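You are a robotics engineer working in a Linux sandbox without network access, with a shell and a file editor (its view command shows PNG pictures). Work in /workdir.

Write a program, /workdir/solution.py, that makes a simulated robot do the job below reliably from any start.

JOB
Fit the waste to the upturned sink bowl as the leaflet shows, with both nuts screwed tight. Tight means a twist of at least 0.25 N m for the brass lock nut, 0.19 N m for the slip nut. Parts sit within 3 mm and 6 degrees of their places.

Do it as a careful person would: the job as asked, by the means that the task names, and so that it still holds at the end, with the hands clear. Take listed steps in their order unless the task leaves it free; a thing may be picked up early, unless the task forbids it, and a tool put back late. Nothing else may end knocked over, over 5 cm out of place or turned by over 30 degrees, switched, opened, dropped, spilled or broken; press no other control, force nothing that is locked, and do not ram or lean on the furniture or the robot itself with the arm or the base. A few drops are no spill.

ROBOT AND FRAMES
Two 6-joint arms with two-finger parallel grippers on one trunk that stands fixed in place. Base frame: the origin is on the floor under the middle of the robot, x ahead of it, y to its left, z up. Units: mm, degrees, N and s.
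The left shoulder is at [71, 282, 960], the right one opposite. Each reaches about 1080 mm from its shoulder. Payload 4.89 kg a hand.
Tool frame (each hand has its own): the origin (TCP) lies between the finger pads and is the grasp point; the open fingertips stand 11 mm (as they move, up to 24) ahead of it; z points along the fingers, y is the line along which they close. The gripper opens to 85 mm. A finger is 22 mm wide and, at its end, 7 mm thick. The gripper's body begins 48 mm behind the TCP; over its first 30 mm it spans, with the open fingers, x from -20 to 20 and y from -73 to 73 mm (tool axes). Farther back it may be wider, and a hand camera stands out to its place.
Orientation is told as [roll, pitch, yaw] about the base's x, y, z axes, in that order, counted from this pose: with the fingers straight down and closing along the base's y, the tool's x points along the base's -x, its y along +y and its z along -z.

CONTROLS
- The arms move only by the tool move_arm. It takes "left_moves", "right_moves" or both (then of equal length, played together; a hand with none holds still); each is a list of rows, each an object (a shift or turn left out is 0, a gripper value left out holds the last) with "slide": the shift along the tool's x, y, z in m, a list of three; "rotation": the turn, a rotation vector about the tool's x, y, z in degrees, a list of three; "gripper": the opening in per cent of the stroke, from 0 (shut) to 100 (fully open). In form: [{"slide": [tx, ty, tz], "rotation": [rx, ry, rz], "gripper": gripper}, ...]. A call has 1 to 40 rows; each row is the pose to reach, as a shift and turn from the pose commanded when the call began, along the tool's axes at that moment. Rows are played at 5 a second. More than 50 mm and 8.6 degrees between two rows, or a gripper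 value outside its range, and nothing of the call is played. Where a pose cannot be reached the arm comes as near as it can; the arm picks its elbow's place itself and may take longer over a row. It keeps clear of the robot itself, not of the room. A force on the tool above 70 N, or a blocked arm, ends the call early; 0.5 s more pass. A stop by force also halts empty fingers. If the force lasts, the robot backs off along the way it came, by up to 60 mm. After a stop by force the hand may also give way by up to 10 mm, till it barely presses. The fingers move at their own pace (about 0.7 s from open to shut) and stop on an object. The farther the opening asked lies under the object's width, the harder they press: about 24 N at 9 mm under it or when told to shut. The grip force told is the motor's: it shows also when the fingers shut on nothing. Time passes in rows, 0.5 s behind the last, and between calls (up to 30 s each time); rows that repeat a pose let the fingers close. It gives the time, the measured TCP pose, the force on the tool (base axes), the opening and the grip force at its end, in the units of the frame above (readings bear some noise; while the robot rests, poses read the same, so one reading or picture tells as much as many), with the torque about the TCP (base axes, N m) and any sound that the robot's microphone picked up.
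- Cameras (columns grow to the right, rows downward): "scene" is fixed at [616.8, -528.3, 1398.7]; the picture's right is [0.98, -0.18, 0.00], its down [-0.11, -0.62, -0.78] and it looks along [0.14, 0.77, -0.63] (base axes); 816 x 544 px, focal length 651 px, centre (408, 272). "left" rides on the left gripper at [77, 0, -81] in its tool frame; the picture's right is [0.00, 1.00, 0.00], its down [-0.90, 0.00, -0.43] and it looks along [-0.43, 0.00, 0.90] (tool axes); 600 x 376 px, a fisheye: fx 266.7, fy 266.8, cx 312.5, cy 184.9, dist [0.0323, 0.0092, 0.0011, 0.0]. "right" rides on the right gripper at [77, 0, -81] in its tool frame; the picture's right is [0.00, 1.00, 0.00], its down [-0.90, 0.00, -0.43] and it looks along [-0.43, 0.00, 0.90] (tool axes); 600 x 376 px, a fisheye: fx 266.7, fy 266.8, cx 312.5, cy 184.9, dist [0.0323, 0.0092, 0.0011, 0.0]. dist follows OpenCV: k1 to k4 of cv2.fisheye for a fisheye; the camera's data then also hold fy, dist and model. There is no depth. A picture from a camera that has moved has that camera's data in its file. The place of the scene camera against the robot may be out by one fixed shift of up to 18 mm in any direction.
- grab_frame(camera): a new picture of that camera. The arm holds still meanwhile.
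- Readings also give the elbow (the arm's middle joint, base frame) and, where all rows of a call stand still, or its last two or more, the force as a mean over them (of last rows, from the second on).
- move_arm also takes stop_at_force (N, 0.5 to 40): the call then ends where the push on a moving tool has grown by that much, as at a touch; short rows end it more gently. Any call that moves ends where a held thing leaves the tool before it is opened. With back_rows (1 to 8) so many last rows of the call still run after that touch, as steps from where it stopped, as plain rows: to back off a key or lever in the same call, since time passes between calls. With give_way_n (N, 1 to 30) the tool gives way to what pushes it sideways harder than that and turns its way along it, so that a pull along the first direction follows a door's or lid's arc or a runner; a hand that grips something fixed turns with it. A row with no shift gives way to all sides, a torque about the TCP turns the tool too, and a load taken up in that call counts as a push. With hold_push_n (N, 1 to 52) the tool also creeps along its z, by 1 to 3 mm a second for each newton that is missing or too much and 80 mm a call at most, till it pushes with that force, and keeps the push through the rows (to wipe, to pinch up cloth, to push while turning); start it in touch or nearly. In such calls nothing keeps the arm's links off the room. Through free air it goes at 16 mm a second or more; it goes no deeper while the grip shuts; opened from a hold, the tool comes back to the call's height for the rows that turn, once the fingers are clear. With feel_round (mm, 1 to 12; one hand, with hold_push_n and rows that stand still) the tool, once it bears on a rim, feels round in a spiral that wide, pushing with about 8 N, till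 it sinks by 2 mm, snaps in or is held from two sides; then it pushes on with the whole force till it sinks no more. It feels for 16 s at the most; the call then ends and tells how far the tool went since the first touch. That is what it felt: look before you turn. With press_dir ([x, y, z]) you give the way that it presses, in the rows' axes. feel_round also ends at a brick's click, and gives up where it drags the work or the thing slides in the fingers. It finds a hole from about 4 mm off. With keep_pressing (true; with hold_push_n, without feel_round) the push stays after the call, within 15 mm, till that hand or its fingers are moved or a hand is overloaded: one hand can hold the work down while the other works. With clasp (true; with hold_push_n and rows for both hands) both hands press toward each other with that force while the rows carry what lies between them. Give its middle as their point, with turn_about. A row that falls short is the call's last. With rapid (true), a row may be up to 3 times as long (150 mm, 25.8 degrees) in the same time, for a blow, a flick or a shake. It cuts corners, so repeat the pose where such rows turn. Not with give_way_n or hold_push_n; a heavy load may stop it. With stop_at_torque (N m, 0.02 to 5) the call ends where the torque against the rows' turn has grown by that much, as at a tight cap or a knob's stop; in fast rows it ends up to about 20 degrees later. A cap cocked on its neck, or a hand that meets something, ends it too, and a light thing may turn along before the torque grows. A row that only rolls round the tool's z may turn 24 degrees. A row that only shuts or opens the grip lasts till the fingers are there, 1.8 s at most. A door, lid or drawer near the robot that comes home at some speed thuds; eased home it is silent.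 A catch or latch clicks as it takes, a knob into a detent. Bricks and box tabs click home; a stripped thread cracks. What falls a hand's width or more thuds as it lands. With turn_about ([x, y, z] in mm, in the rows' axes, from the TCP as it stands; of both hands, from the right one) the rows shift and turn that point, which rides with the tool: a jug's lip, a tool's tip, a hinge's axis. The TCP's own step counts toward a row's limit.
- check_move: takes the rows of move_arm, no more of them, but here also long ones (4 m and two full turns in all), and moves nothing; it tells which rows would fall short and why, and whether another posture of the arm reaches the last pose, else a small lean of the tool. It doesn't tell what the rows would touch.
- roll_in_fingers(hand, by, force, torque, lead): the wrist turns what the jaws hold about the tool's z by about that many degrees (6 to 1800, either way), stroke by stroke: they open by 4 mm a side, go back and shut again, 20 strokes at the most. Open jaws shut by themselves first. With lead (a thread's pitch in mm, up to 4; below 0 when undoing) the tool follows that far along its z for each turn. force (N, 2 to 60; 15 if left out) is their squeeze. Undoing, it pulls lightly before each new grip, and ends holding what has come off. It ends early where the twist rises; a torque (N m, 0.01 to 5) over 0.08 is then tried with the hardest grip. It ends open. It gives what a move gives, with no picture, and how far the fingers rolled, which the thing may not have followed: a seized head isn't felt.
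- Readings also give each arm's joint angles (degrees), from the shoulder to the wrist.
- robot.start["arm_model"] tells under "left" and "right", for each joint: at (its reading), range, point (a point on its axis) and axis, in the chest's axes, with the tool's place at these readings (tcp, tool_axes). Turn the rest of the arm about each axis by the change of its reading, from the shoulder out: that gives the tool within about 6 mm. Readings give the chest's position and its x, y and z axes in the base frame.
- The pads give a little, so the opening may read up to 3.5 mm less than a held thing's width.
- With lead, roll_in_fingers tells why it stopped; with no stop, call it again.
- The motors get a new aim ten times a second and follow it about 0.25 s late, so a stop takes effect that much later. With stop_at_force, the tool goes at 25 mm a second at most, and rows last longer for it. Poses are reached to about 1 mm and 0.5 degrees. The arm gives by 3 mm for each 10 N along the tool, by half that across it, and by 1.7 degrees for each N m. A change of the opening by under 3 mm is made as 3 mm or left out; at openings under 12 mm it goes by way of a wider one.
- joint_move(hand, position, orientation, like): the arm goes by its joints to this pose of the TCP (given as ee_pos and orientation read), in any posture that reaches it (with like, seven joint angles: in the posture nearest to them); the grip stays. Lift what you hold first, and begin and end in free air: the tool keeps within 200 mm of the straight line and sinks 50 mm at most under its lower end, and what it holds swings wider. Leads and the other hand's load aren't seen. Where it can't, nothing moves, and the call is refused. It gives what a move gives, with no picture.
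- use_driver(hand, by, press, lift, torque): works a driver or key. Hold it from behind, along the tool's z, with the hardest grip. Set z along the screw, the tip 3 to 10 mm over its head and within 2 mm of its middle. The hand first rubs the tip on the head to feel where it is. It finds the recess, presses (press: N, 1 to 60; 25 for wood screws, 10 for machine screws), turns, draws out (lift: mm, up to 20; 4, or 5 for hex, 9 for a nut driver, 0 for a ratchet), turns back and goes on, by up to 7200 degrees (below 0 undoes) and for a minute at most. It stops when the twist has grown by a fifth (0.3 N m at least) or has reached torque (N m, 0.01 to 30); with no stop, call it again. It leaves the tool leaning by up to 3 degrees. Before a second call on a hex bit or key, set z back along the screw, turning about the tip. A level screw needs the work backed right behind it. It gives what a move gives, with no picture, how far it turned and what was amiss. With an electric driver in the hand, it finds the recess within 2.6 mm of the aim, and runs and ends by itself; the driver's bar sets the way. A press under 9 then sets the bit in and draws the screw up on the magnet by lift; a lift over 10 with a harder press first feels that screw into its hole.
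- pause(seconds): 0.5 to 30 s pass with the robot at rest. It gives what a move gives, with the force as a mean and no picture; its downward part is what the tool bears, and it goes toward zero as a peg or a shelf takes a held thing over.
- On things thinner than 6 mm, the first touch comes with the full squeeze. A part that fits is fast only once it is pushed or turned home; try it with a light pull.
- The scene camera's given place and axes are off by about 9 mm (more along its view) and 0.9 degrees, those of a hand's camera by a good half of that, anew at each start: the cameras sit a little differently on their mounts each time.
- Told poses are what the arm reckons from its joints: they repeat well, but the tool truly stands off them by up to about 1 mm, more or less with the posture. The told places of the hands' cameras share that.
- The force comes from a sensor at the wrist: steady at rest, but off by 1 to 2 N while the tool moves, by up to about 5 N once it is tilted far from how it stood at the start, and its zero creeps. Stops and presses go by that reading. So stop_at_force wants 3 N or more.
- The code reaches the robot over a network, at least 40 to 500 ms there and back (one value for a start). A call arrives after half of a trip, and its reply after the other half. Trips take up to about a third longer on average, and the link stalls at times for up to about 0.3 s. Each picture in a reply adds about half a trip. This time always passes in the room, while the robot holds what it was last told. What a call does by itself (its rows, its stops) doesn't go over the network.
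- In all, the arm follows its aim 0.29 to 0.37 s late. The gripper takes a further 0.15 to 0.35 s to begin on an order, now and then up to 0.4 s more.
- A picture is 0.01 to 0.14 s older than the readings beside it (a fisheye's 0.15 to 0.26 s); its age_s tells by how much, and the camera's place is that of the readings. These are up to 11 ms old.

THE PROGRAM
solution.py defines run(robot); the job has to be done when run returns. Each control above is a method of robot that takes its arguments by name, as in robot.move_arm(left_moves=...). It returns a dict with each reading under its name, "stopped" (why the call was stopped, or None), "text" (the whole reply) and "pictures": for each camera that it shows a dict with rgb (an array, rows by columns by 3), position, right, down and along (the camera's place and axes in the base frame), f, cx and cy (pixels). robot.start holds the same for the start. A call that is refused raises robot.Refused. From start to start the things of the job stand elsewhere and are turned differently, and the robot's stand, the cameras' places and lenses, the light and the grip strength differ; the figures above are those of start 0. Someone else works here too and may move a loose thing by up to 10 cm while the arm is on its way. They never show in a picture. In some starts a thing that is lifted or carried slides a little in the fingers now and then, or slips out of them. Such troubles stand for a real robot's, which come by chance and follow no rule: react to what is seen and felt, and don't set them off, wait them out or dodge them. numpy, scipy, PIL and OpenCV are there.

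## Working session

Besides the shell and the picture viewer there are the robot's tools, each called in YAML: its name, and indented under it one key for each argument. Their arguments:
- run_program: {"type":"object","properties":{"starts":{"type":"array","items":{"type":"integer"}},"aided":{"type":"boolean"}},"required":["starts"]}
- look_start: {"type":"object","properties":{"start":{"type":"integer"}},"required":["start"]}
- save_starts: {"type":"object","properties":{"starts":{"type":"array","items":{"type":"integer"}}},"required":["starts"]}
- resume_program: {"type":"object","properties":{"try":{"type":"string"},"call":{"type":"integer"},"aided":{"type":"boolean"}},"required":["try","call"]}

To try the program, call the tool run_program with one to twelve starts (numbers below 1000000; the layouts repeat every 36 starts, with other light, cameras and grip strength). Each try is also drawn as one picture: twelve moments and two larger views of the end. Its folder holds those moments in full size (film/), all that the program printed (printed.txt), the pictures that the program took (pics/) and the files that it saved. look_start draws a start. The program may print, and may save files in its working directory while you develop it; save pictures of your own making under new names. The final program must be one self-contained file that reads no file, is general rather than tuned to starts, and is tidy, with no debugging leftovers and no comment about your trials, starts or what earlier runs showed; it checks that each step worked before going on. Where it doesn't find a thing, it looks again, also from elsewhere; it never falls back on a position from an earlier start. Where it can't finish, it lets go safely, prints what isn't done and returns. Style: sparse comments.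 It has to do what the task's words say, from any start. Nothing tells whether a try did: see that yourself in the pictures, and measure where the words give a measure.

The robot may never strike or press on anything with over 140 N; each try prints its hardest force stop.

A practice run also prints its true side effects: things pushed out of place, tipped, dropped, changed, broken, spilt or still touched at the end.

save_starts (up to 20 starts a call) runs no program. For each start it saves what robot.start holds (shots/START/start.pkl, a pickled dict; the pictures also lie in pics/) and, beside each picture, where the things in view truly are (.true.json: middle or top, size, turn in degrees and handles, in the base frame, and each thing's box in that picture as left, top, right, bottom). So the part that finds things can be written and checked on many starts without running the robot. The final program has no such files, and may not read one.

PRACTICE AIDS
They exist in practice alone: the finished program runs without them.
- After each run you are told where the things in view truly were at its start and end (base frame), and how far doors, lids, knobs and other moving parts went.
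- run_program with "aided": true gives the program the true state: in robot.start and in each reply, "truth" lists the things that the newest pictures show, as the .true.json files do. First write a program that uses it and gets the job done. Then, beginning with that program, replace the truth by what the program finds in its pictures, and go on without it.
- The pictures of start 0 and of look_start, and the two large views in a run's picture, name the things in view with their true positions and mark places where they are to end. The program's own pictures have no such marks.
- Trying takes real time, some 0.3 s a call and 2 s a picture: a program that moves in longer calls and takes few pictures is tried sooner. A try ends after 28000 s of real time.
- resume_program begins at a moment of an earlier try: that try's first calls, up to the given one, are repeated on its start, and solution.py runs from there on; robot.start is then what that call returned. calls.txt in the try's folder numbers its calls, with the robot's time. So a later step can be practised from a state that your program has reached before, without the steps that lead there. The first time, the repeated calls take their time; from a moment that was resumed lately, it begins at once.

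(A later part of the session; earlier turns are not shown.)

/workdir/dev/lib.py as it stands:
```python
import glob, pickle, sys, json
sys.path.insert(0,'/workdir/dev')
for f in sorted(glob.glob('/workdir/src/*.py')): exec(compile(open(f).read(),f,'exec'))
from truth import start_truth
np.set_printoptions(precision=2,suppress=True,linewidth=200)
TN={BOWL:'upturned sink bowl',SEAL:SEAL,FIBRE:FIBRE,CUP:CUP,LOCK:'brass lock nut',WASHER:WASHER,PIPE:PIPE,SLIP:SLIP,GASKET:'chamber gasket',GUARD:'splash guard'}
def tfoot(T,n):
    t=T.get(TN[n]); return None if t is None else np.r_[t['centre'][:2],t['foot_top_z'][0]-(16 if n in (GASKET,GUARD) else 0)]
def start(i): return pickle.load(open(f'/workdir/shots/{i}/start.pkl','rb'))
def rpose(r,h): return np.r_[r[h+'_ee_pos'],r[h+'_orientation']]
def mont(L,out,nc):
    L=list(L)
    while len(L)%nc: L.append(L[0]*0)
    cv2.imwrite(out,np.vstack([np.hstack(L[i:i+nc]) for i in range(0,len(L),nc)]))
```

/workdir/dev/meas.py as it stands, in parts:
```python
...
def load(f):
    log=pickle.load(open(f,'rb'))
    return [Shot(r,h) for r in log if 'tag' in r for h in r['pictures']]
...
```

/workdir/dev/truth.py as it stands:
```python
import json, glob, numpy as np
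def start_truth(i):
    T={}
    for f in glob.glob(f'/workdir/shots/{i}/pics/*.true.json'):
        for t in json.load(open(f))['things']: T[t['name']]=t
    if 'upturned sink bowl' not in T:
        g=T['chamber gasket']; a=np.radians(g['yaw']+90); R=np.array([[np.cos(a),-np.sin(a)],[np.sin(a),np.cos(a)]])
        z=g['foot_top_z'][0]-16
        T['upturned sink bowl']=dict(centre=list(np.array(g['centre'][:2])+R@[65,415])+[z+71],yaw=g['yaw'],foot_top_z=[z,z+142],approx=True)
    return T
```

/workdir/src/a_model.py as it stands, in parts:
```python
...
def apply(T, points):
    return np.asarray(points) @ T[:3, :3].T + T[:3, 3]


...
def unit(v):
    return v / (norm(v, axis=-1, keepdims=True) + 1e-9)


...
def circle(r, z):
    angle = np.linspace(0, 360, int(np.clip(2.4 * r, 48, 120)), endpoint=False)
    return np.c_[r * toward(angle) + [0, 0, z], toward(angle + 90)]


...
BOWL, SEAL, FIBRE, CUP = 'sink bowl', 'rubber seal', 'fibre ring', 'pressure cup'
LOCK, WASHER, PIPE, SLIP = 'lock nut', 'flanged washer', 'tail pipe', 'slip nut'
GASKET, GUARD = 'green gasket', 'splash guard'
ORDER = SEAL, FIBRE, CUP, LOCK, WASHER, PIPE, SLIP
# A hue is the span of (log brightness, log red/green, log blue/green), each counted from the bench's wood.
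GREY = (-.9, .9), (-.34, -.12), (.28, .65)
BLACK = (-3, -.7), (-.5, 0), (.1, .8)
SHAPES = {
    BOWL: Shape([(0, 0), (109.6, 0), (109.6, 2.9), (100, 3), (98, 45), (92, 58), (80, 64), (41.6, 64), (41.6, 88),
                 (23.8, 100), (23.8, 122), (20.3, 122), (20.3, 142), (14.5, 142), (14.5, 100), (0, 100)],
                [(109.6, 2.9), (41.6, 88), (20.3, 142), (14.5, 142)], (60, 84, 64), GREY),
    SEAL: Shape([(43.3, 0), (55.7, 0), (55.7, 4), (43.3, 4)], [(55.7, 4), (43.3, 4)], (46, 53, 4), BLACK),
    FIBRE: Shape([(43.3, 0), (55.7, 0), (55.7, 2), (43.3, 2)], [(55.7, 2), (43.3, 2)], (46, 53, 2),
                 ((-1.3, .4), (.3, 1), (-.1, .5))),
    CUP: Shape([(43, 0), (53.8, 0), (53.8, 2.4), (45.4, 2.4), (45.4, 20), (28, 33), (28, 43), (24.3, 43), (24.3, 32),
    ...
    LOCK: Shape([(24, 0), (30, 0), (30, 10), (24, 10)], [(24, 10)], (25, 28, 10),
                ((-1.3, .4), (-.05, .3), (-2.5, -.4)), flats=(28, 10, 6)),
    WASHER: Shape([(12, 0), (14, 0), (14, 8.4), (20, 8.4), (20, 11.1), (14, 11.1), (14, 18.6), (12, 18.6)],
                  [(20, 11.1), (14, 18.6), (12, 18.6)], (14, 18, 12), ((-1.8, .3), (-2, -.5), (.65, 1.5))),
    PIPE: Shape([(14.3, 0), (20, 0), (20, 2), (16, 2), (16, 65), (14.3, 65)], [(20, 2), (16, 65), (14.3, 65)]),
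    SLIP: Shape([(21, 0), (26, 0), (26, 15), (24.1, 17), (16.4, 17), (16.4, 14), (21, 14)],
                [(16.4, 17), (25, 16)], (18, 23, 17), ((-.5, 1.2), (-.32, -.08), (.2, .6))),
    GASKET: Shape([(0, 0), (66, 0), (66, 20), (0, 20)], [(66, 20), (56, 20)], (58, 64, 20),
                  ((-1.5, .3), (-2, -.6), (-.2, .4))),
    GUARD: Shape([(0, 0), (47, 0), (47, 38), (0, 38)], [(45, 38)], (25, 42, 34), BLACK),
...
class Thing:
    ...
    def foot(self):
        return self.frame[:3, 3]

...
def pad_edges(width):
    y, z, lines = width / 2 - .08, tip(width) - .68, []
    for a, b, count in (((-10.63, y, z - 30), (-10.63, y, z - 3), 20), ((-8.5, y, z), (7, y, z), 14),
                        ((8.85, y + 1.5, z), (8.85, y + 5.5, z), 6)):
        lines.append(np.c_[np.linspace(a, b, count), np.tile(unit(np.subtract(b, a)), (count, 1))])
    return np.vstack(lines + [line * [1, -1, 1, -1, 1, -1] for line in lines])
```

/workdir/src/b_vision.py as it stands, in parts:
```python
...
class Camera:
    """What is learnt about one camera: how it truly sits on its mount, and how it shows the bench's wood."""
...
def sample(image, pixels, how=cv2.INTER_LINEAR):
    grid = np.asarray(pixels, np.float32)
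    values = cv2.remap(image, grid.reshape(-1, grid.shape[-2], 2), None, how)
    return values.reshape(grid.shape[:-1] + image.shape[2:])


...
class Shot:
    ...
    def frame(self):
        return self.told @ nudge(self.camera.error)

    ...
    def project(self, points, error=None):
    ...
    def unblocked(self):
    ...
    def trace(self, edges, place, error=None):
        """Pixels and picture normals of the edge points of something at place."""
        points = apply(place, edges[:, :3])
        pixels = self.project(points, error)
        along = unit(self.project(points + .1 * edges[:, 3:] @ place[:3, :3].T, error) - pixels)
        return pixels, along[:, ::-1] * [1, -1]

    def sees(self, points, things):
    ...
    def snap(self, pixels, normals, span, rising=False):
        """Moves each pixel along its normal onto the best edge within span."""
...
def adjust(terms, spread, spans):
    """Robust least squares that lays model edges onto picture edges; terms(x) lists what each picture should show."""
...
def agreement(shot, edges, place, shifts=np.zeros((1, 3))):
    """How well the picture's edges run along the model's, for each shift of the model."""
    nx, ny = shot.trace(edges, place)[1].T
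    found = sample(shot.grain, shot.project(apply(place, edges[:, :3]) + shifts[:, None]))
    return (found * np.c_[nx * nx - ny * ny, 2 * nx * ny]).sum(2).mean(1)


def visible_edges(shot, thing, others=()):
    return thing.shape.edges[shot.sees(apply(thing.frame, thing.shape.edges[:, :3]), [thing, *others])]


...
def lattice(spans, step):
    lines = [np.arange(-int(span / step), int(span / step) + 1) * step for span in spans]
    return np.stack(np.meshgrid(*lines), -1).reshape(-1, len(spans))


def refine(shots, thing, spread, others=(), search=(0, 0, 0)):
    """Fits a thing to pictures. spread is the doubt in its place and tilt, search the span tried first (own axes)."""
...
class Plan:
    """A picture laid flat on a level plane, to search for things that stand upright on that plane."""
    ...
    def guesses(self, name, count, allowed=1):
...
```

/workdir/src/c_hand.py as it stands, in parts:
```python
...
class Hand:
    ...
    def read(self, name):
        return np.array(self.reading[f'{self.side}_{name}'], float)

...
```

run_program:
  starts: [37,39,40,50]
  aided: true

```text
start 37: the program ran to its end; ended at 35 s after 18 calls; force stops 0; side effects: none; picture: runs/013_start37/film.png
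truly, at the start (base frame, mm): rubber seal middle [406.0, 104.0, 765.0], turned -42.0 degrees; fibre ring middle [502.0, 212.0, 764.0], turned -42.0 degrees; pressure cup middle [867.0, -11.0, 769.0], turned -36.0 degrees; flanged washer middle [854.0, -163.0, 757.0], turned 87.0 degrees; tail pipe middle [813.0, -95.0, 780.0], turned 35.0 degrees; brass lock nut middle [761.0, -156.0, 752.0], turned -19.0 degrees; slip nut middle [569.0, -77.0, 756.0], turned 0.0 degrees; sink waste leaflet middle [767.0, 284.0, 880.0], turned -31.0 degrees; upturned sink bowl middle [647.0, 69.0, 818.0], turned -31.0 degrees; ring board middle [454.0, 158.0, 755.0], turned -42.0 degrees; chamber gasket middle [968.0, -202.0, 765.0], turned -31.0 degrees
truly, at the end (base frame, mm): rubber seal middle [406.0, 104.0, 765.0], turned -42.0 degrees; fibre ring middle [502.0, 212.0, 764.0], turned -42.0 degrees; pressure cup middle [867.0, -11.0, 769.0], turned -36.0 degrees; flanged washer middle [854.0, -163.0, 757.0], turned 87.0 degrees; tail pipe middle [813.0, -95.0, 780.0], turned 35.0 degrees; brass lock nut middle [761.0, -156.0, 752.0], turned -19.0 degrees; slip nut middle [569.0, -77.0, 756.0], turned 0.0 degrees; upturned sink bowl middle [647.0, 69.0, 818.0], turned -31.0 degrees; chamber gasket middle [968.0, -202.0, 765.0], turned -31.0 degrees; gasket board middle [1007.0, -138.0, 755.0], turned -31.0 degrees; splash guard middle [1049.0, -70.0, 774.0], turned -31.0 degrees; sink waste leaflet middle [767.0, 284.0, 880.0], turned -31.0 degrees; ring board middle [454.0, 158.0, 755.0], turned -42.0 degrees
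left [ 731.  228. 1056.    0.  -10.  -16.] [ 0.   0.5 -0.3  0.   0.1  0.2] 85.2 4.6
left [ 681.   42. 1055.    0.    0.  -65.] [0.8 0.1 0.3 0.1 0.  0.2] 59.2 8.1
left [683.  76. 988.   0.  -6.   5.] [ 0.   0.2  0.1  0.1 -0.2 -0.1] 34.5 11.9
left [ 578. -111. 1017.    0.   -5.  -46.] [ 0.2 -0.2  0.1  0.  -0.1  0.1] 85.2 15.4
right [ 755.  -67. 1055.    0.  -10.   27.] [ 0.   0.5 -0.1  0.  -0.1 -0.1] 85.2 23.8
right [ 675.  108. 1054.    0.    0.   74.] [ 0.1  0.1 -0.4  0.1  0.2 -0.1] 59.2 27.2
right [682.  75. 988.   0.  -6.   4.] [-0.1  0.4  0.6 -0.2  0.  -0.1] 34.5 31.1
right [ 806.  -74. 1017.    0.   -5.   25.] [0.2 0.1 0.  0.2 0.  0. ] 85.2 34.2

start 39: the program ran to its end; ended at 31 s after 18 calls; force stops 0; side effects: none; picture: runs/013_start39/film.png
truly, at the start (base frame, mm): rubber seal middle [807.0, 145.0, 757.0], turned -94.0 degrees; fibre ring middle [951.0, 134.0, 756.0], turned -94.0 degrees; pressure cup middle [931.0, -310.0, 760.0], turned -102.0 degrees; flanged washer middle [835.0, -237.0, 748.0], turned -55.0 degrees; tail pipe middle [814.0, -336.0, 771.0], turned -107.0 degrees; brass lock nut middle [753.0, -212.0, 744.0], turned -98.0 degrees; slip nut middle [727.0, -333.0, 747.0], turned -88.0 degrees; ring board middle [879.0, 140.0, 747.0], turned -94.0 degrees; upturned sink bowl middle [887.0, -55.0, 810.0], turned -96.0 degrees; chamber gasket middle [782.0, -462.0, 757.0], turned -96.0 degrees; gasket board middle [857.0, -469.0, 747.0], turned -96.0 degrees
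truly, at the end (base frame, mm): rubber seal middle [807.0, 145.0, 757.0], turned -94.0 degrees; fibre ring middle [951.0, 134.0, 756.0], turned -94.0 degrees; pressure cup middle [931.0, -310.0, 760.0], turned -102.0 degrees; flanged washer middle [835.0, -237.0, 748.0], turned -55.0 degrees; tail pipe middle [814.0, -336.0, 771.0], turned -107.0 degrees; brass lock nut middle [753.0, -212.0, 744.0], turned -98.0 degrees; slip nut middle [727.0, -333.0, 747.0], turned -88.0 degrees; sink waste leaflet middle [1134.0, -79.0, 871.0], turned -96.0 degrees; upturned sink bowl middle [887.0, -55.0, 810.0], turned -96.0 degrees; splash guard middle [937.0, -477.0, 766.0], turned -96.0 degrees; gasket board middle [857.0, -469.0, 747.0], turned -96.0 degrees; chamber gasket middle [782.0, -462.0, 757.0], turned -96.0 degrees
left [ 916.  122. 1053.    0.  -16.  -19.] [ 0.4  0.2  0.   0.   0.  -0.1] 85.2 4.6
left [ 859.    4. 1053.    0.  -16.  -64.] [ 0.1  0.5 -0.2  0.1 -0.2 -0.2] 59.3 7.5
left [856. -46. 988.   0. -16.   6.] [-0.4 -0.  -0.1  0.1  0.1  0. ] 34.3 10.8
left [ 752. -190. 1015.    0.  -17.  -41.] [-0.1  0.1  0.4 -0.1 -0.2  0.2] 84.7 13.4
right [ 923. -206. 1055.    0.  -12.   14.] [-0.1  0.1 -0.7 -0.1  0.   0.1] 85.2 21.9
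right [ 867.  -70. 1055.    0.  -12.   60.] [-0.4  0.2 -0.9 -0.1  0.1  0.2] 59.3 24.7
right [881. -44. 988.   0. -10. -10.] [ 0.1  0.1 -0.7  0.  -0.1 -0.1] 34.3 27.9
right [ 952. -228. 1017.    0.  -11.   12.] [-0.3  0.3 -0.7  0.   0.3  0. ] 85.2 30.3

start 40: the program ran to its end; ended at 29 s after 18 calls; force stops 0; side effects: none; picture: runs/013_start40/film.png
truly, at the start (base frame, mm): rubber seal middle [809.0, 45.0, 760.0], turned -95.0 degrees; fibre ring middle [952.0, 33.0, 759.0], turned -95.0 degrees; pressure cup middle [863.0, -423.0, 763.0], turned -89.0 degrees; flanged washer middle [935.0, -326.0, 751.0], turned 103.0 degrees; tail pipe middle [702.0, -239.0, 774.0], turned -70.0 degrees; brass lock nut middle [721.0, -324.0, 747.0], turned -99.0 degrees; slip nut middle [740.0, -430.0, 750.0], turned -80.0 degrees; chamber gasket middle [755.0, -555.0, 760.0], turned -98.0 degrees
truly, at the end (base frame, mm): rubber seal middle [809.0, 45.0, 760.0], turned -95.0 degrees; fibre ring middle [952.0, 33.0, 759.0], turned -95.0 degrees; pressure cup middle [863.0, -423.0, 763.0], turned -89.0 degrees; flanged washer middle [935.0, -326.0, 751.0], turned 103.0 degrees; tail pipe middle [702.0, -239.0, 774.0], turned -70.0 degrees; brass lock nut middle [721.0, -324.0, 747.0], turned -99.0 degrees; slip nut middle [740.0, -430.0, 750.0], turned -80.0 degrees; upturned sink bowl middle [876.0, -153.0, 813.0], turned -98.0 degrees; ring board middle [881.0, 39.0, 750.0], turned -95.0 degrees; sink waste leaflet middle [1123.0, -187.0, 875.0], turned -98.0 degrees
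left [ 806.  188. 1056.    0.  -10.  -17.] [-0.2  0.4  0.4 -0.2 -0.1  0.1] 85.2 4.3
left [ 755.    2. 1055.    0.    0.  -65.] [-0.1  0.   0.1 -0.1  0.  -0. ] 59.3 7.0
left [757.  36. 988.   0.  -6.   5.] [ 0.4  0.1 -0.1 -0.1 -0.1 -0.1] 34.3 10.1
left [ 653. -151. 1018.    0.   -5.  -44.] [ 0.3 -0.  -0.1  0.1 -0.2  0.1] 85.2 12.8
right [ 816. -115. 1056.    0.  -10.   22.] [ 0.   0.3 -0.  -0.1 -0.1  0.1] 85.2 20.6
right [ 749.   57. 1055.    0.   -2.   69.] [-0.6  0.4  0.3 -0.1  0.2 -0.1] 59.3 23.1
right [756.  33. 988.   0.  -6.  -1.] [-0.6 -0.3  0.4  0.1  0.   0.1] 34.3 26.1
right [ 865. -127. 1017.    0.   -5.   20.] [-0.1  0.3  0.3  0.2  0.2  0. ] 85.2 28.4

start 50: the program ran to its end; ended at 34 s after 18 calls; force stops 0; side effects: none; picture: runs/013_start50/film.png
truly, at the start (base frame, mm): rubber seal middle [711.0, 440.0, 749.0], turned -73.0 degrees; fibre ring middle [849.0, 482.0, 748.0], turned -73.0 degrees; pressure cup middle [931.0, 27.0, 752.0], turned -82.0 degrees; flanged washer middle [678.0, 109.0, 740.0], turned -88.0 degrees; tail pipe middle [828.0, 21.0, 763.0], turned 13.0 degrees; brass lock nut middle [749.0, 41.0, 736.0], turned -96.0 degrees; slip nut middle [782.0, -62.0, 739.0], turned -112.0 degrees; upturned sink bowl middle [826.0, 229.0, 802.0], turned -82.0 degrees; ring board middle [780.0, 461.0, 739.0], turned -73.0 degrees; chamber gasket middle [822.0, -191.0, 749.0], turned -82.0 degrees
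truly, at the end (base frame, mm): rubber seal middle [711.0, 440.0, 749.0], turned -73.0 degrees; fibre ring middle [849.0, 482.0, 748.0], turned -73.0 degrees; pressure cup middle [931.0, 27.0, 752.0], turned -82.0 degrees; flanged washer middle [678.0, 109.0, 740.0], turned -88.0 degrees; tail pipe middle [828.0, 21.0, 763.0], turned 13.0 degrees; brass lock nut middle [749.0, 41.0, 736.0], turned -96.0 degrees; slip nut middle [782.0, -62.0, 739.0], turned -112.0 degrees; upturned sink bowl middle [826.0, 229.0, 802.0], turned -82.0 degrees; splash guard middle [975.0, -168.0, 758.0], turned -82.0 degrees; sink waste leaflet middle [1072.0, 265.0, 863.0], turned -82.0 degrees; gasket board middle [896.0, -180.0, 739.0], turned -82.0 degrees; chamber gasket middle [822.0, -191.0, 749.0], turned -82.0 degrees; grind ring middle [993.0, -312.0, 748.0], turned -82.0 degrees
left [ 840.  385. 1056.    0.  -10.   -3.] [-0.3  0.2 -0.2  0.   0.   0.1] 85.2 5.2
left [ 839.  192. 1055.    0.    0.  -50.] [-0.7 -0.2  0.1  0.   0.1 -0. ] 59.3 8.3
left [832. 226. 989.   0.  -6.  20.] [-0.1  0.3 -0.4 -0.1  0.1 -0.1] 34.3 11.8
left [ 778.   18. 1018.    0.   -5.  -29.] [-0.   0.1 -0.6  0.2  0.  -0.2] 85.2 15.0
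right [ 861.   51. 1047.    0.  -20.   31.] [ 0.1  0.4  0.1 -0.2  0.1 -0.1] 85.2 23.7
right [ 794.  137. 1044.    0.  -22.   75.] [-0.1  0.4  0.1 -0.1  0.1  0.1] 59.3 26.6
right [763. 214. 982.   0. -22.   5.] [-0.4  0.4 -0.4  0.1  0.2  0.2] 34.3 30.2
right [ 891.   36. 1010.    0.  -21.   29.] [ 0.1  0.2 -0.1  0.1  0.1  0.1] 85.2 33.1
```

```bash
cd /workdir && cat >> dev/lib.py <<'E'
def draw(sh,things,sc=1,others=(),col=(0,255,0),im=None,gamma=1):
    if im is None: im=cv2.resize((255*(sh.lens['rgb'][:,:,::-1]/255.)**gamma).astype(np.uint8),None,fx=sc,fy=sc,interpolation=cv2.INTER_CUBIC)
    for t in things:
        e=visible_edges(sh,t,others)
        if len(e):
            for u in (sh.project(apply(t.frame,e[:,:3]))+.5)*sc-.5: cv2.circle(im,(int(round(u[0])),int(round(u[1]))),int(sc>2),col,-1)
    return im
E
python - <<'E'
exec(open('/workdir/dev/lib.py').read())
L=[]
for f in sorted(glob.glob('runs/013*/log.pkl'))[:4:3]:
    D=pickle.load(open(f,'rb'))
    L+=[cv2.resize(e['pic']['rgb'][::-1,::-1,::-1],None,fx=.75,fy=.75,interpolation=cv2.INTER_AREA) for e in D['log']]
mont(L,'v/a.jpg',4)
E
```

```text
(no output)
```

View /workdir/v/a.jpg

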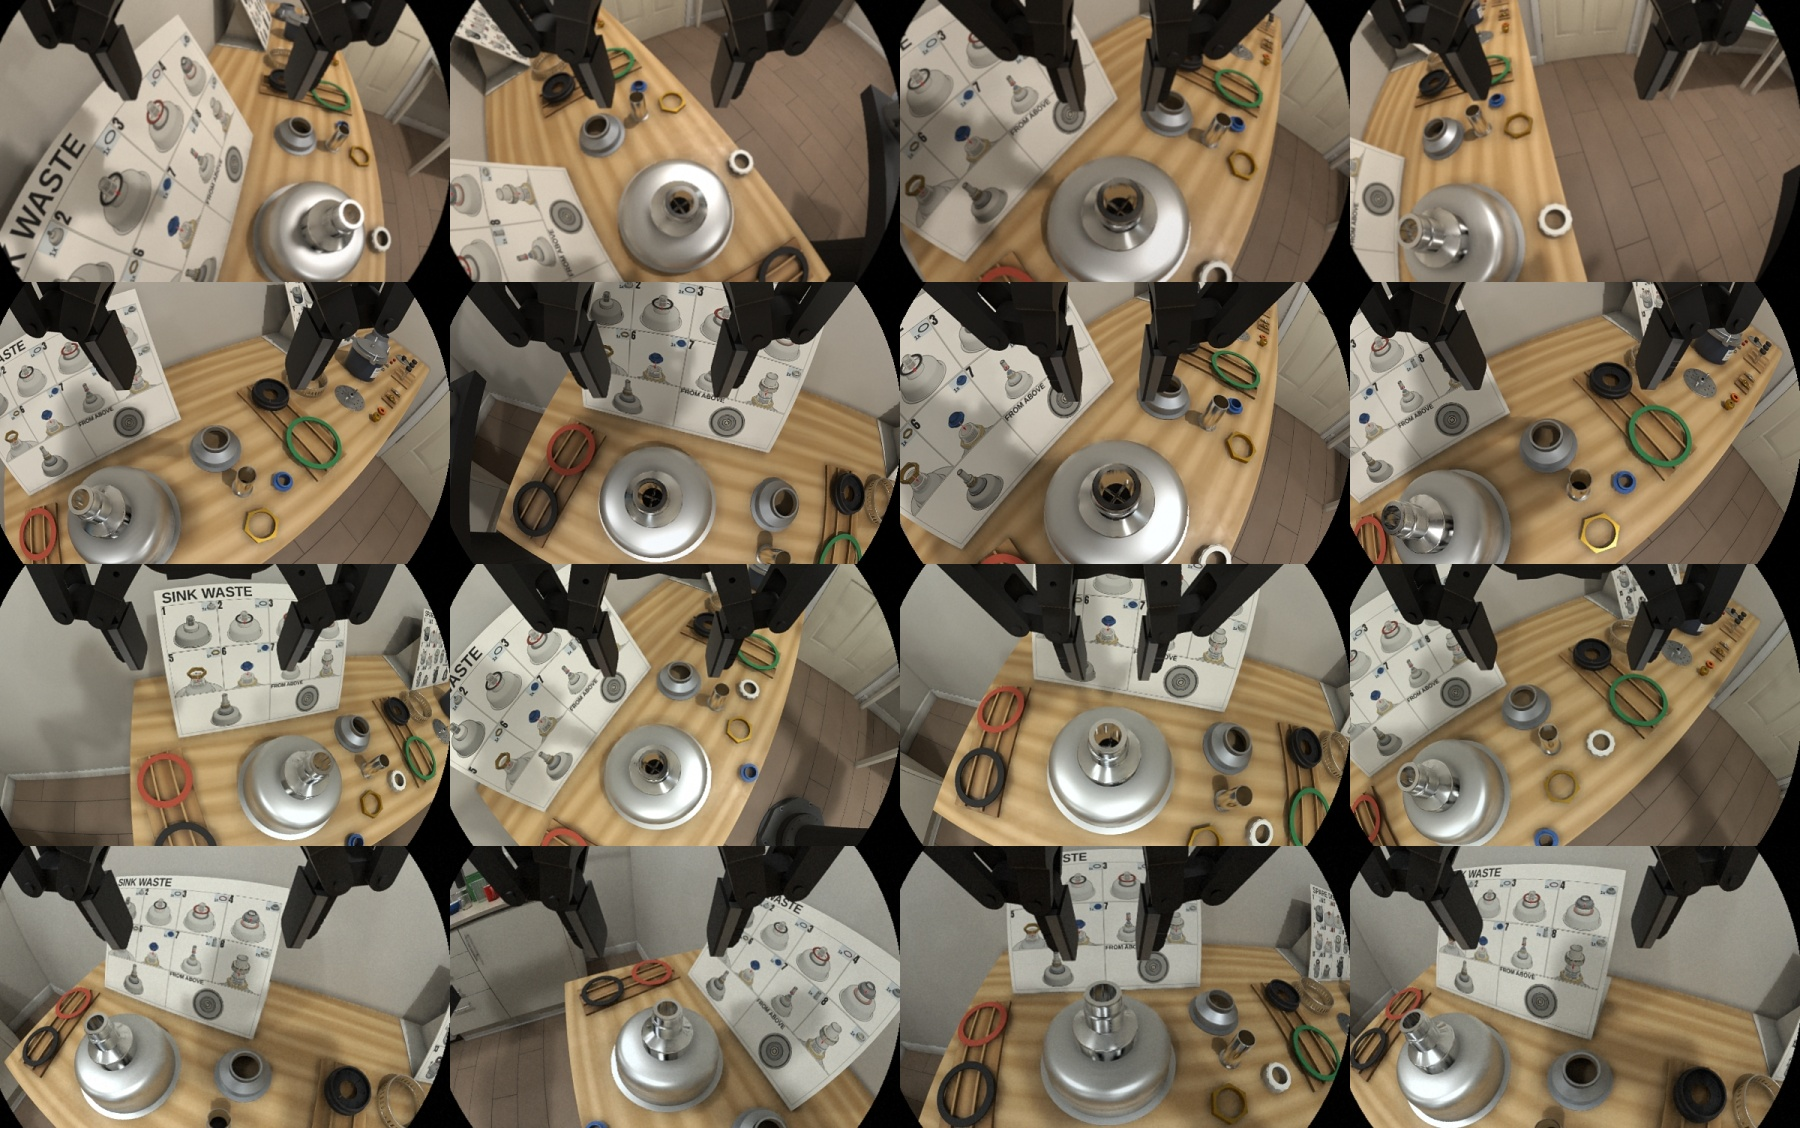

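```bash
cd /workdir && cat >> src/b_vision.py <<'E'


def calibrate(camera, shots, bowl=None):
    """Finds how a hand's camera sits on its mount from the finger pads' outlines, and then from the bowl as well."""
    doubt = np.array([4, 4, 8, .5, .5, .5])
    pads = [(s, pad_edges(s.width), s.tool) for s in shots]
    if bowl is None:
        def contrast(shot, edges, tool):
            pixels = shot.project(apply(tool, edges[:, :3]) - shifts[:, None] @ shot.told[:3, :3].T, np.zeros(6))
            normals, light = shot.trace(edges, tool)[1], shot.logs.mean(2)
            return np.clip(sample(light, pixels + 2 * normals) - sample(light, pixels - 2 * normals), -.4, .4).sum(1)

        shifts = lattice([14, 14, 14], 1) * [1, 1, 2]
        camera.error = np.r_[shifts[sum(contrast(*pad) for pad in pads).argmax()], 0, 0, 0]
    first = camera.error
    views = [(s, visible_edges(s, bowl)) for s in shots] if bowl else []
    x = adjust(lambda x: [(*pad, first + x[:6], True) for pad in pads]
               + [(s, edges, frame(bowl.foot + x[6:]), first + x[:6], False) for s, edges in views if len(edges)],
               [*doubt, 5, 5, 5], (5, 4, 3, 2, 2))
    camera.error = first + x[:6]
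    for shot in shots:
        shot.clear = shot.unblocked()
    return bowl and Thing(BOWL, frame(bowl.foot + x[6:]))


def wood_tone(shots, bowl):
    """The tone of the bench round the bowl."""
    points = apply(bowl.frame, np.vstack([circle(r, 0)[:, :3] for r in (122, 134, 146)]))
    tones = np.vstack([sample(s.tones, s.project(points))[s.sees(points, [bowl])] for s in shots])
    return np.median(tones, 0) if len(tones) else None
E
cat > dev/t3.py <<'E'
exec(open('/workdir/dev/lib.py').read())
import time
HU={}
for f in sorted(glob.glob('runs/013*/log.pkl')):
    D=pickle.load(open(f,'rb')); T=D['truth']; b=tfoot(T,BOWL); print(f)
    for h in ('left','right'):
        t=time.time(); cam=Camera(); S=[Shot(e['pic'],cam,e['tool'],e['width']) for e in D['log'] if e['side']==h]
        calibrate(cam,S); e1=cam.error
        B=refine(S[2:3],Thing(BOWL,frame(b+[8,-9,7])),[10,10,10,0,0],search=(15,15,15)); B1=B
        B=refine(S,B,[10,10,10,0,0]); B2=B
        B=calibrate(cam,S,B); cam.wood=wood_tone(S,B)
        print(h,e1,cam.error,B1.foot-b,B2.foot-b,B.foot-b,cam.wood,round(time.time()-t,1))
        plans=[Plan(s,B.foot,520) for s in S]
        for n in list(ORDER)+[GASKET,GUARD]:
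            tf=tfoot(T,n); o=f'   {n:15s}'
            if tf is None: continue
            z=16 if n in (SEAL,FIBRE) else 0
            for s,p in zip(S,plans):
                if z: p=Plan(s,B.foot+[0,0,z],520)
                c=[refine([s],g,[3,3,1,0,0],[B],(3,3,0)) for g in p.guesses(n,3)]
                good=[x for x in c if norm(x.foot-tf)<8]; bad=[x.quality for x in c if norm(x.foot-tf)>=8]
                o+=(f' | {good[0].quality:.2f} e{norm(good[0].foot[:2]-tf[:2]):.1f}' if good else ' |  --      ')+f' /{max(bad+[0]):.2f}'
                if good and SHAPES[n].hue and good[0].quality>.3:
                    i,o_,zz=SHAPES[n].band; P=apply(good[0].frame,circle((i+o_)/2,zz)[:,:3]); P=P[s.sees(P,[B])]
                    HU.setdefault(n,[]).append(sample(s.tones,s.project(P))-cam.wood)
            if h=='right' or n==PIPE: print(o)
        print('   t',round(time.time()-t,1))
for n,v in HU.items(): print(n,np.percentile(np.vstack(v),[5,25,50,75,95],axis=0).T.ravel())
E
python dev/t3.py
```

```text
runs/013_start37/log.pkl
left [-1.88 -1.82  9.67 -0.1   0.41  0.15] [-1.8  -2.31  9.87 -0.38  0.35  0.1 ] [-0.3  -0.65  0.02] [0.07 0.01 0.14] [ 0.45 -0.73 -0.43] [ 4.9   0.22 -0.36] 1.3
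   tail pipe       |  --       /0.88 |  --       /0.69 | 0.67 e2.5 /0.61 |  --       /0.77
   t 8.1
right [-3.95  1.8  14.45 -0.22  0.38 -0.01] [-3.99  1.38 14.61 -0.47  0.43  0.05] [ 0.59 -0.03 -0.42] [-0.05 -0.65  0.77] [ 0.49 -0.03  0.7 ] [ 4.74  0.21 -0.36] 1.2
   rubber seal     |  --       /0.68 | 0.84 e0.8 /0.66 |  --       /0.00 |  --       /0.69
   fibre ring      | 0.77 e0.6 /0.54 | 0.80 e0.3 /0.40 |  --       /0.00 | 0.71 e1.6 /0.49
   pressure cup    | 0.84 e0.1 /0.34 | 0.88 e0.1 /0.37 |  --       /0.00 | 0.83 e0.2 /0.32
   lock nut        | 0.90 e0.6 /0.24 |  --       /0.12 | 0.91 e0.9 /0.74 | 0.94 e0.6 /0.05
   flanged washer  | 0.87 e0.3 /0.29 |  --       /0.23 | 0.63 e0.9 /0.67 | 0.84 e0.4 /0.29
   tail pipe       | 0.87 e0.5 /0.61 |  --       /0.75 | 0.76 e1.4 /0.64 | 0.83 e0.6 /0.60
   slip nut        |  --       /0.63 |  --       /0.65 |  --       /0.56 |  --       /0.60
   green gasket    | 0.91 e1.3 /0.36 | 0.79 e1.4 /0.00 | 0.89 e1.5 /0.47 | 0.91 e1.2 /0.36
   splash guard    | 0.84 e7.7 /0.70 |  --       /0.76 |  --       /0.00 | 0.87 e7.0 /0.77
   t 8.2
runs/013_start39/log.pkl
left [-9.28 -4.9  -0.17  0.69  0.09 -0.03] [-9.09 -4.25 -0.56  1.04  0.01  0.  ] [ 0.92 -0.75 -1.04] [ 0.75 -1.41 -0.53] [-0.59 -1.06 -0.34] [ 4.8   0.17 -0.33] 1.1
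   tail pipe       |  --       /0.77 |  --       /0.70 | 0.70 e1.3 /0.66 | 0.76 e2.0 /0.65
   t 8.4
right [-1.18 -6.91  4.12 -0.04  0.13 -0.03] [-0.92 -7.19  4.13 -0.17 -0.01 -0.06] [-0.11  0.08  0.38] [-0.46 -0.26  0.37] [ 0.12 -0.51  0.05] [ 4.84  0.22 -0.37] 1.1
   rubber seal     | 0.77 e0.3 /0.73 | 0.77 e0.7 /0.38 | 0.85 e0.9 /0.51 | 0.76 e0.6 /0.70
   fibre ring      | 0.73 e0.2 /0.54 | 0.72 e0.9 /0.45 | 0.77 e0.9 /0.30 | 0.71 e0.2 /0.55
   pressure cup    | 0.76 e1.3 /0.40 |  --       /0.37 | 0.81 e1.8 /0.43 | 0.74 e1.1 /0.31
   lock nut        |  --       /0.00 |  --       /0.00 | 0.87 e0.7 /0.68 |  --       /0.00
   flanged washer  | 0.83 e0.6 /0.06 |  --       /0.09 | 0.83 e1.8 /0.15 | 0.79 e0.8 /0.00
   tail pipe       |  --       /0.79 |  --       /0.58 | 0.64 e0.7 /0.67 |  --       /0.57
   slip nut        |  --       /0.55 |  --       /0.60 | 0.93 e1.1 /0.52 |  --       /0.60
   green gasket    |  --       /0.00 |  --       /0.00 | 0.82 e2.1 /0.36 |  --       /0.00
   splash guard    | 0.83 e4.5 /0.80 |  --       /0.56 | 0.69 e1.8 /0.70 | 0.83 e4.4 /0.82
   t 8.0
runs/013_start40/log.pkl
left [ 7.35 -4.7  13.29  0.06 -0.05 -0.43] [ 7.72 -4.52 13.21  0.18 -0.24 -0.42] [0.21 0.24 0.51] [ 0.43 -0.04  0.07] [-0.82 -0.56  0.73] [ 4.64  0.26 -0.41] 1.2
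   tail pipe       | 0.64 e2.6 /0.60 |  --       /0.73 | 0.71 e2.1 /0.71 | 0.75 e1.9 /0.78
   t 7.6
right [-1.43  0.17  0.45 -0.1   0.07  0.17] [-1.22  0.66  0.23  0.16 -0.01  0.2 ] [1.06 0.7  0.66] [ 1.24  0.71 -0.08] [0.25 0.24 0.03] [ 4.76  0.27 -0.39] 1.2
   rubber seal     | 0.83 e1.7 /0.32 | 0.89 e0.8 /0.34 | 0.88 e1.7 /0.45 | 0.81 e0.4 /0.53
   fibre ring      | 0.76 e0.7 /0.37 | 0.76 e1.0 /0.34 | 0.78 e0.9 /0.38 | 0.76 e0.7 /0.34
   pressure cup    | 0.85 e0.9 /0.32 |  --       /0.34 | 0.79 e1.7 /0.00 | 0.87 e1.2 /0.49
   lock nut        |  --       /0.00 |  --       /0.00 | 0.53 e0.7 /0.25 |  --       /0.00
   flanged washer  | 0.86 e2.0 /0.16 |  --       /0.07 | 0.68 e2.4 /0.24 | 0.86 e1.0 /0.23
   tail pipe       |  --       /0.71 |  --       /0.54 | 0.71 e1.4 /0.79 |  --       /0.65
   slip nut        |  --       /0.56 |  --       /0.54 | 0.94 e0.5 /0.52 |  --       /0.60
   green gasket    |  --       /0.00 |  --       /0.00 | 0.70 e0.9 /0.00 |  --       /0.00
   t 7.5
runs/013_start50/log.pkl
left [-2.56 -0.4  -3.29 -0.17  0.14 -0.32] [-2.28  0.26 -3.6   0.19  0.06 -0.18] [-0.09  0.71 -0.88] [-0.21  0.4  -0.65] [-1.62  0.3   0.55] [ 4.97  0.17 -0.36] 1.1
   tail pipe       | 0.76 e1.6 /0.75 | 0.81 e1.4 /0.78 | 0.82 e1.9 /0.65 | 0.77 e2.0 /0.66
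   t 8.0
right [-6.47 -0.92 14.6  -0.18  0.4   0.06] [-6.45 -1.31 14.73 -0.41  0.39  0.06] [-0.85  0.15  0.08] [-0.74 -0.16  0.06] [-0.03  0.27  0.21] [ 4.88  0.17 -0.35] 1.1
   rubber seal     | 0.78 e0.2 /0.66 | 0.75 e0.1 /0.48 | 0.86 e0.4 /0.59 | 0.78 e0.3 /0.61
   fibre ring      | 0.74 e0.5 /0.56 | 0.69 e0.4 /0.49 | 0.80 e0.4 /0.53 | 0.71 e1.0 /0.50
   pressure cup    | 0.77 e1.3 /0.32 |  --       /0.32 | 0.83 e1.0 /0.00 | 0.73 e1.2 /0.30
   lock nut        |  --       /0.00 |  --       /0.00 | 0.89 e0.2 /0.63 |  --       /0.00
   flanged washer  |  --       /0.11 |  --       /0.17 |  --       /0.18 |  --       /0.00
   tail pipe       | 0.76 e0.2 /0.59 |  --       /0.70 | 0.79 e0.9 /0.55 |  --       /0.55
   slip nut        |  --       /0.59 |  --       /0.63 | 0.90 e0.8 /0.50 |  --       /0.53
   green gasket    |  --       /0.00 |  --       /0.00 | 0.89 e3.0 /0.54 |  --       /0.00
   splash guard    | 0.83 e5.2 /0.85 |  --       /0.53 | 0.72 e1.7 /0.65 | 0.64 e6.2 /0.77
   t 8.0
rubber seal [-1.2  -1.08 -1.   -0.92 -0.75 -0.21 -0.2  -0.18 -0.17 -0.12  0.23  0.31  0.33  0.34  0.36]
fibre ring [-0.67 -0.42 -0.37 -0.32 -0.23  0.49  0.55  0.58  0.59  0.61  0.06  0.07  0.08  0.09  0.11]
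pressure cup [-0.68 -0.36 -0.19 -0.02  0.42 -0.22 -0.2  -0.16 -0.11 -0.07  0.15  0.21  0.28  0.33  0.37]
lock nut [-0.91 -0.64 -0.47 -0.23  0.14 -0.    0.05  0.08  0.1   0.13 -0.75 -0.6  -0.5  -0.42 -0.18]
flanged washer [-1.03 -0.63 -0.46 -0.35 -0.18 -0.65 -0.58 -0.52 -0.45 -0.28  0.62  0.74  0.77  0.8   0.83]
slip nut [ 0.26  0.37  0.41  0.48  0.53 -0.19 -0.18 -0.18 -0.17 -0.15  0.27  0.29  0.3   0.3   0.31]
green gasket [-0.7  -0.54 -0.46 -0.36 -0.3  -0.92 -0.86 -0.76 -0.64 -0.39 -0.14 -0.12 -0.11 -0.1  -0.07]
splash guard [-2.14 -1.67 -1.4  -1.27 -1.12 -0.21 -0.19 -0.18 -0.16 -0.1   0.24  0.31  0.34  0.35  0.37]
```

```bash
cd /workdir && python - <<'E'
import re
s=open('src/a_model.py').read()
s=s.replace("GREY = (-.9, .9), (-.34, -.12), (.28, .65)","GREY = (-.9, .7), (-.28, -.1), (.2, .45)")
s=s.replace("BLACK = (-3, -.7), (-.5, 0), (.1, .8)","BLACK = (-2.2, -.75), (-.3, -.1), (.22, .48)")
s=s.replace("((-1.3, .4), (.3, 1), (-.1, .5))","((-1.2, .1), (.4, .8), (0, .2))")
s=s.replace("((-1.3, .4), (-.05, .3), (-2.5, -.4))","((-1.3, .4), (-.05, .2), (-1.5, -.3))")
s=s.replace("((-1.8, .3), (-2, -.5), (.65, 1.5))","((-1.6, .2), (-1.2, -.42), (.62, 1.1))")
s=s.replace("((-.5, 1.2), (-.32, -.08), (.2, .6))","((-.2, .9), (-.27, -.13), (.24, .4))")
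s=s.replace("((-1.5, .3), (-2, -.6), (-.2, .4))","((-1.2, .1), (-1.3, -.5), (-.2, 0))")
open('src/a_model.py','w').write(s)
E
cat > dev/t4.py <<'E'
exec(open('/workdir/dev/lib.py').read())
def l2(shot,thing,others):
    edges=visible_edges(shot,thing,others)
    if len(edges)<20: return 0,0,0
    px,nr=shot.trace(edges,thing.frame); nx,ny=nr.T
    a=(sample(shot.grain,px)*np.c_[nx*nx-ny*ny,2*nx*ny]).sum(1)
    q,ok=shot.snap(px,nr,2.5); d=norm(q-px,axis=1)
    inl=ok*np.clip(1.6-d,0,1)*np.clip(a*2.5-.3,0,1)
    sec=(np.degrees(np.arctan2(ny,nx))%180//30).astype(int)
    bal=np.mean([inl[sec==k].mean() if (sec==k).any() else .3 for k in range(6)])
    return inl.mean(),bal,len(edges)/len(thing.shape.edges)
R={}; L=[]
for f in sorted(glob.glob('runs/013*/log.pkl')):
    D=pickle.load(open(f,'rb')); T=D['truth']; b=tfoot(T,BOWL)
    for h in ('left','right'):
        cam=Camera(); S=[Shot(e['pic'],cam,e['tool'],e['width']) for e in D['log'] if e['side']==h]
        calibrate(cam,S); B=refine(S,Thing(BOWL,frame(b)),[10,10,10,0,0]); cam.wood=wood_tone(S,B)
        for s in S:
          P={z:Plan(s,B.foot+[0,0,z],520) for z in (0,16)}
          for n in list(ORDER)+[GASKET]:
            tf=tfoot(T,n); z=16 if n in (SEAL,FIBRE) else 0
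            al=unit(s.eye-P[z].points)[...,2]>.55
            for g in P[z].guesses(n,3,al):
                x=refine([s],g,[3,3,1,0,0],[B],(3,3,0))
                if x.quality<=0: continue
                if any(norm(x.foot[:2]-tfoot(T,m)[:2])<SHAPES[m].radius+x.shape.radius-10 for m in list(ORDER)+[BOWL,GASKET] if m!=n and m!=PIPE): continue
                e=visible_edges(s,x,[B]); hue=x.quality/agreement(s,e,x.frame)[0]; a,bb,v=l2(s,x,[B])
                good=norm(x.foot-tf)<8
                R.setdefault((n,good),[]).append((x.quality,a*hue,bb*hue))
                if (not good and bb*hue>.55) or (good and bb*hue<.6):
                    im=cv2.getRectSubPix(draw(s,[x],2,[B]),(200,200),tuple(map(float,2*s.project(x.middle)))); cv2.putText(im,f'{n[:6]} {good} {bb*hue:.2f} {hue:.1f}',(2,12),0,.45,(0,255,255)); L.append(im)
for n in list(ORDER)+[GASKET]:
    print(n,'true p10,p50',np.percentile(R[n,True],[10,50],axis=0).T.ravel(),'false p90,max',np.percentile(R.get((n,False),[(0,0,0)]),[90,100],axis=0).T.ravel())
mont(L[:36],'v/a.jpg',9)
E
python dev/t4.py
```

```text
rubber seal true p10,p50 [0.77 0.84 0.7  0.76 0.69 0.76] false p90,max [0.65 0.69 0.59 0.71 0.57 0.68]
fibre ring true p10,p50 [0.71 0.76 0.82 0.9  0.72 0.9 ] false p90,max [0.39 0.46 0.35 0.41 0.34 0.41]
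pressure cup true p10,p50 [0.74 0.81 0.66 0.75 0.66 0.75] false p90,max [0.4  0.58 0.36 0.47 0.37 0.46]
lock nut true p10,p50 [0.53 0.82 0.53 0.71 0.55 0.72] false p90,max [0.74 0.8  0.63 0.72 0.62 0.7 ]
flanged washer true p10,p50 [0.49 0.72 0.44 0.71 0.43 0.72] false p90,max [0.51 0.66 0.55 0.64 0.54 0.61]
tail pipe true p10,p50 [0.65 0.77 0.62 0.66 0.61 0.66] false p90,max [0.73 0.87 0.68 0.85 0.66 0.84]
slip nut true p10,p50 [0.91 0.93 0.8  0.91 0.8  0.92] false p90,max [0.57 0.68 0.6  0.69 0.61 0.69]
green gasket true p10,p50 [0.71 0.85 0.75 0.86 0.7  0.87] false p90,max [0.62 0.69 0.45 0.56 0.43 0.52]
```

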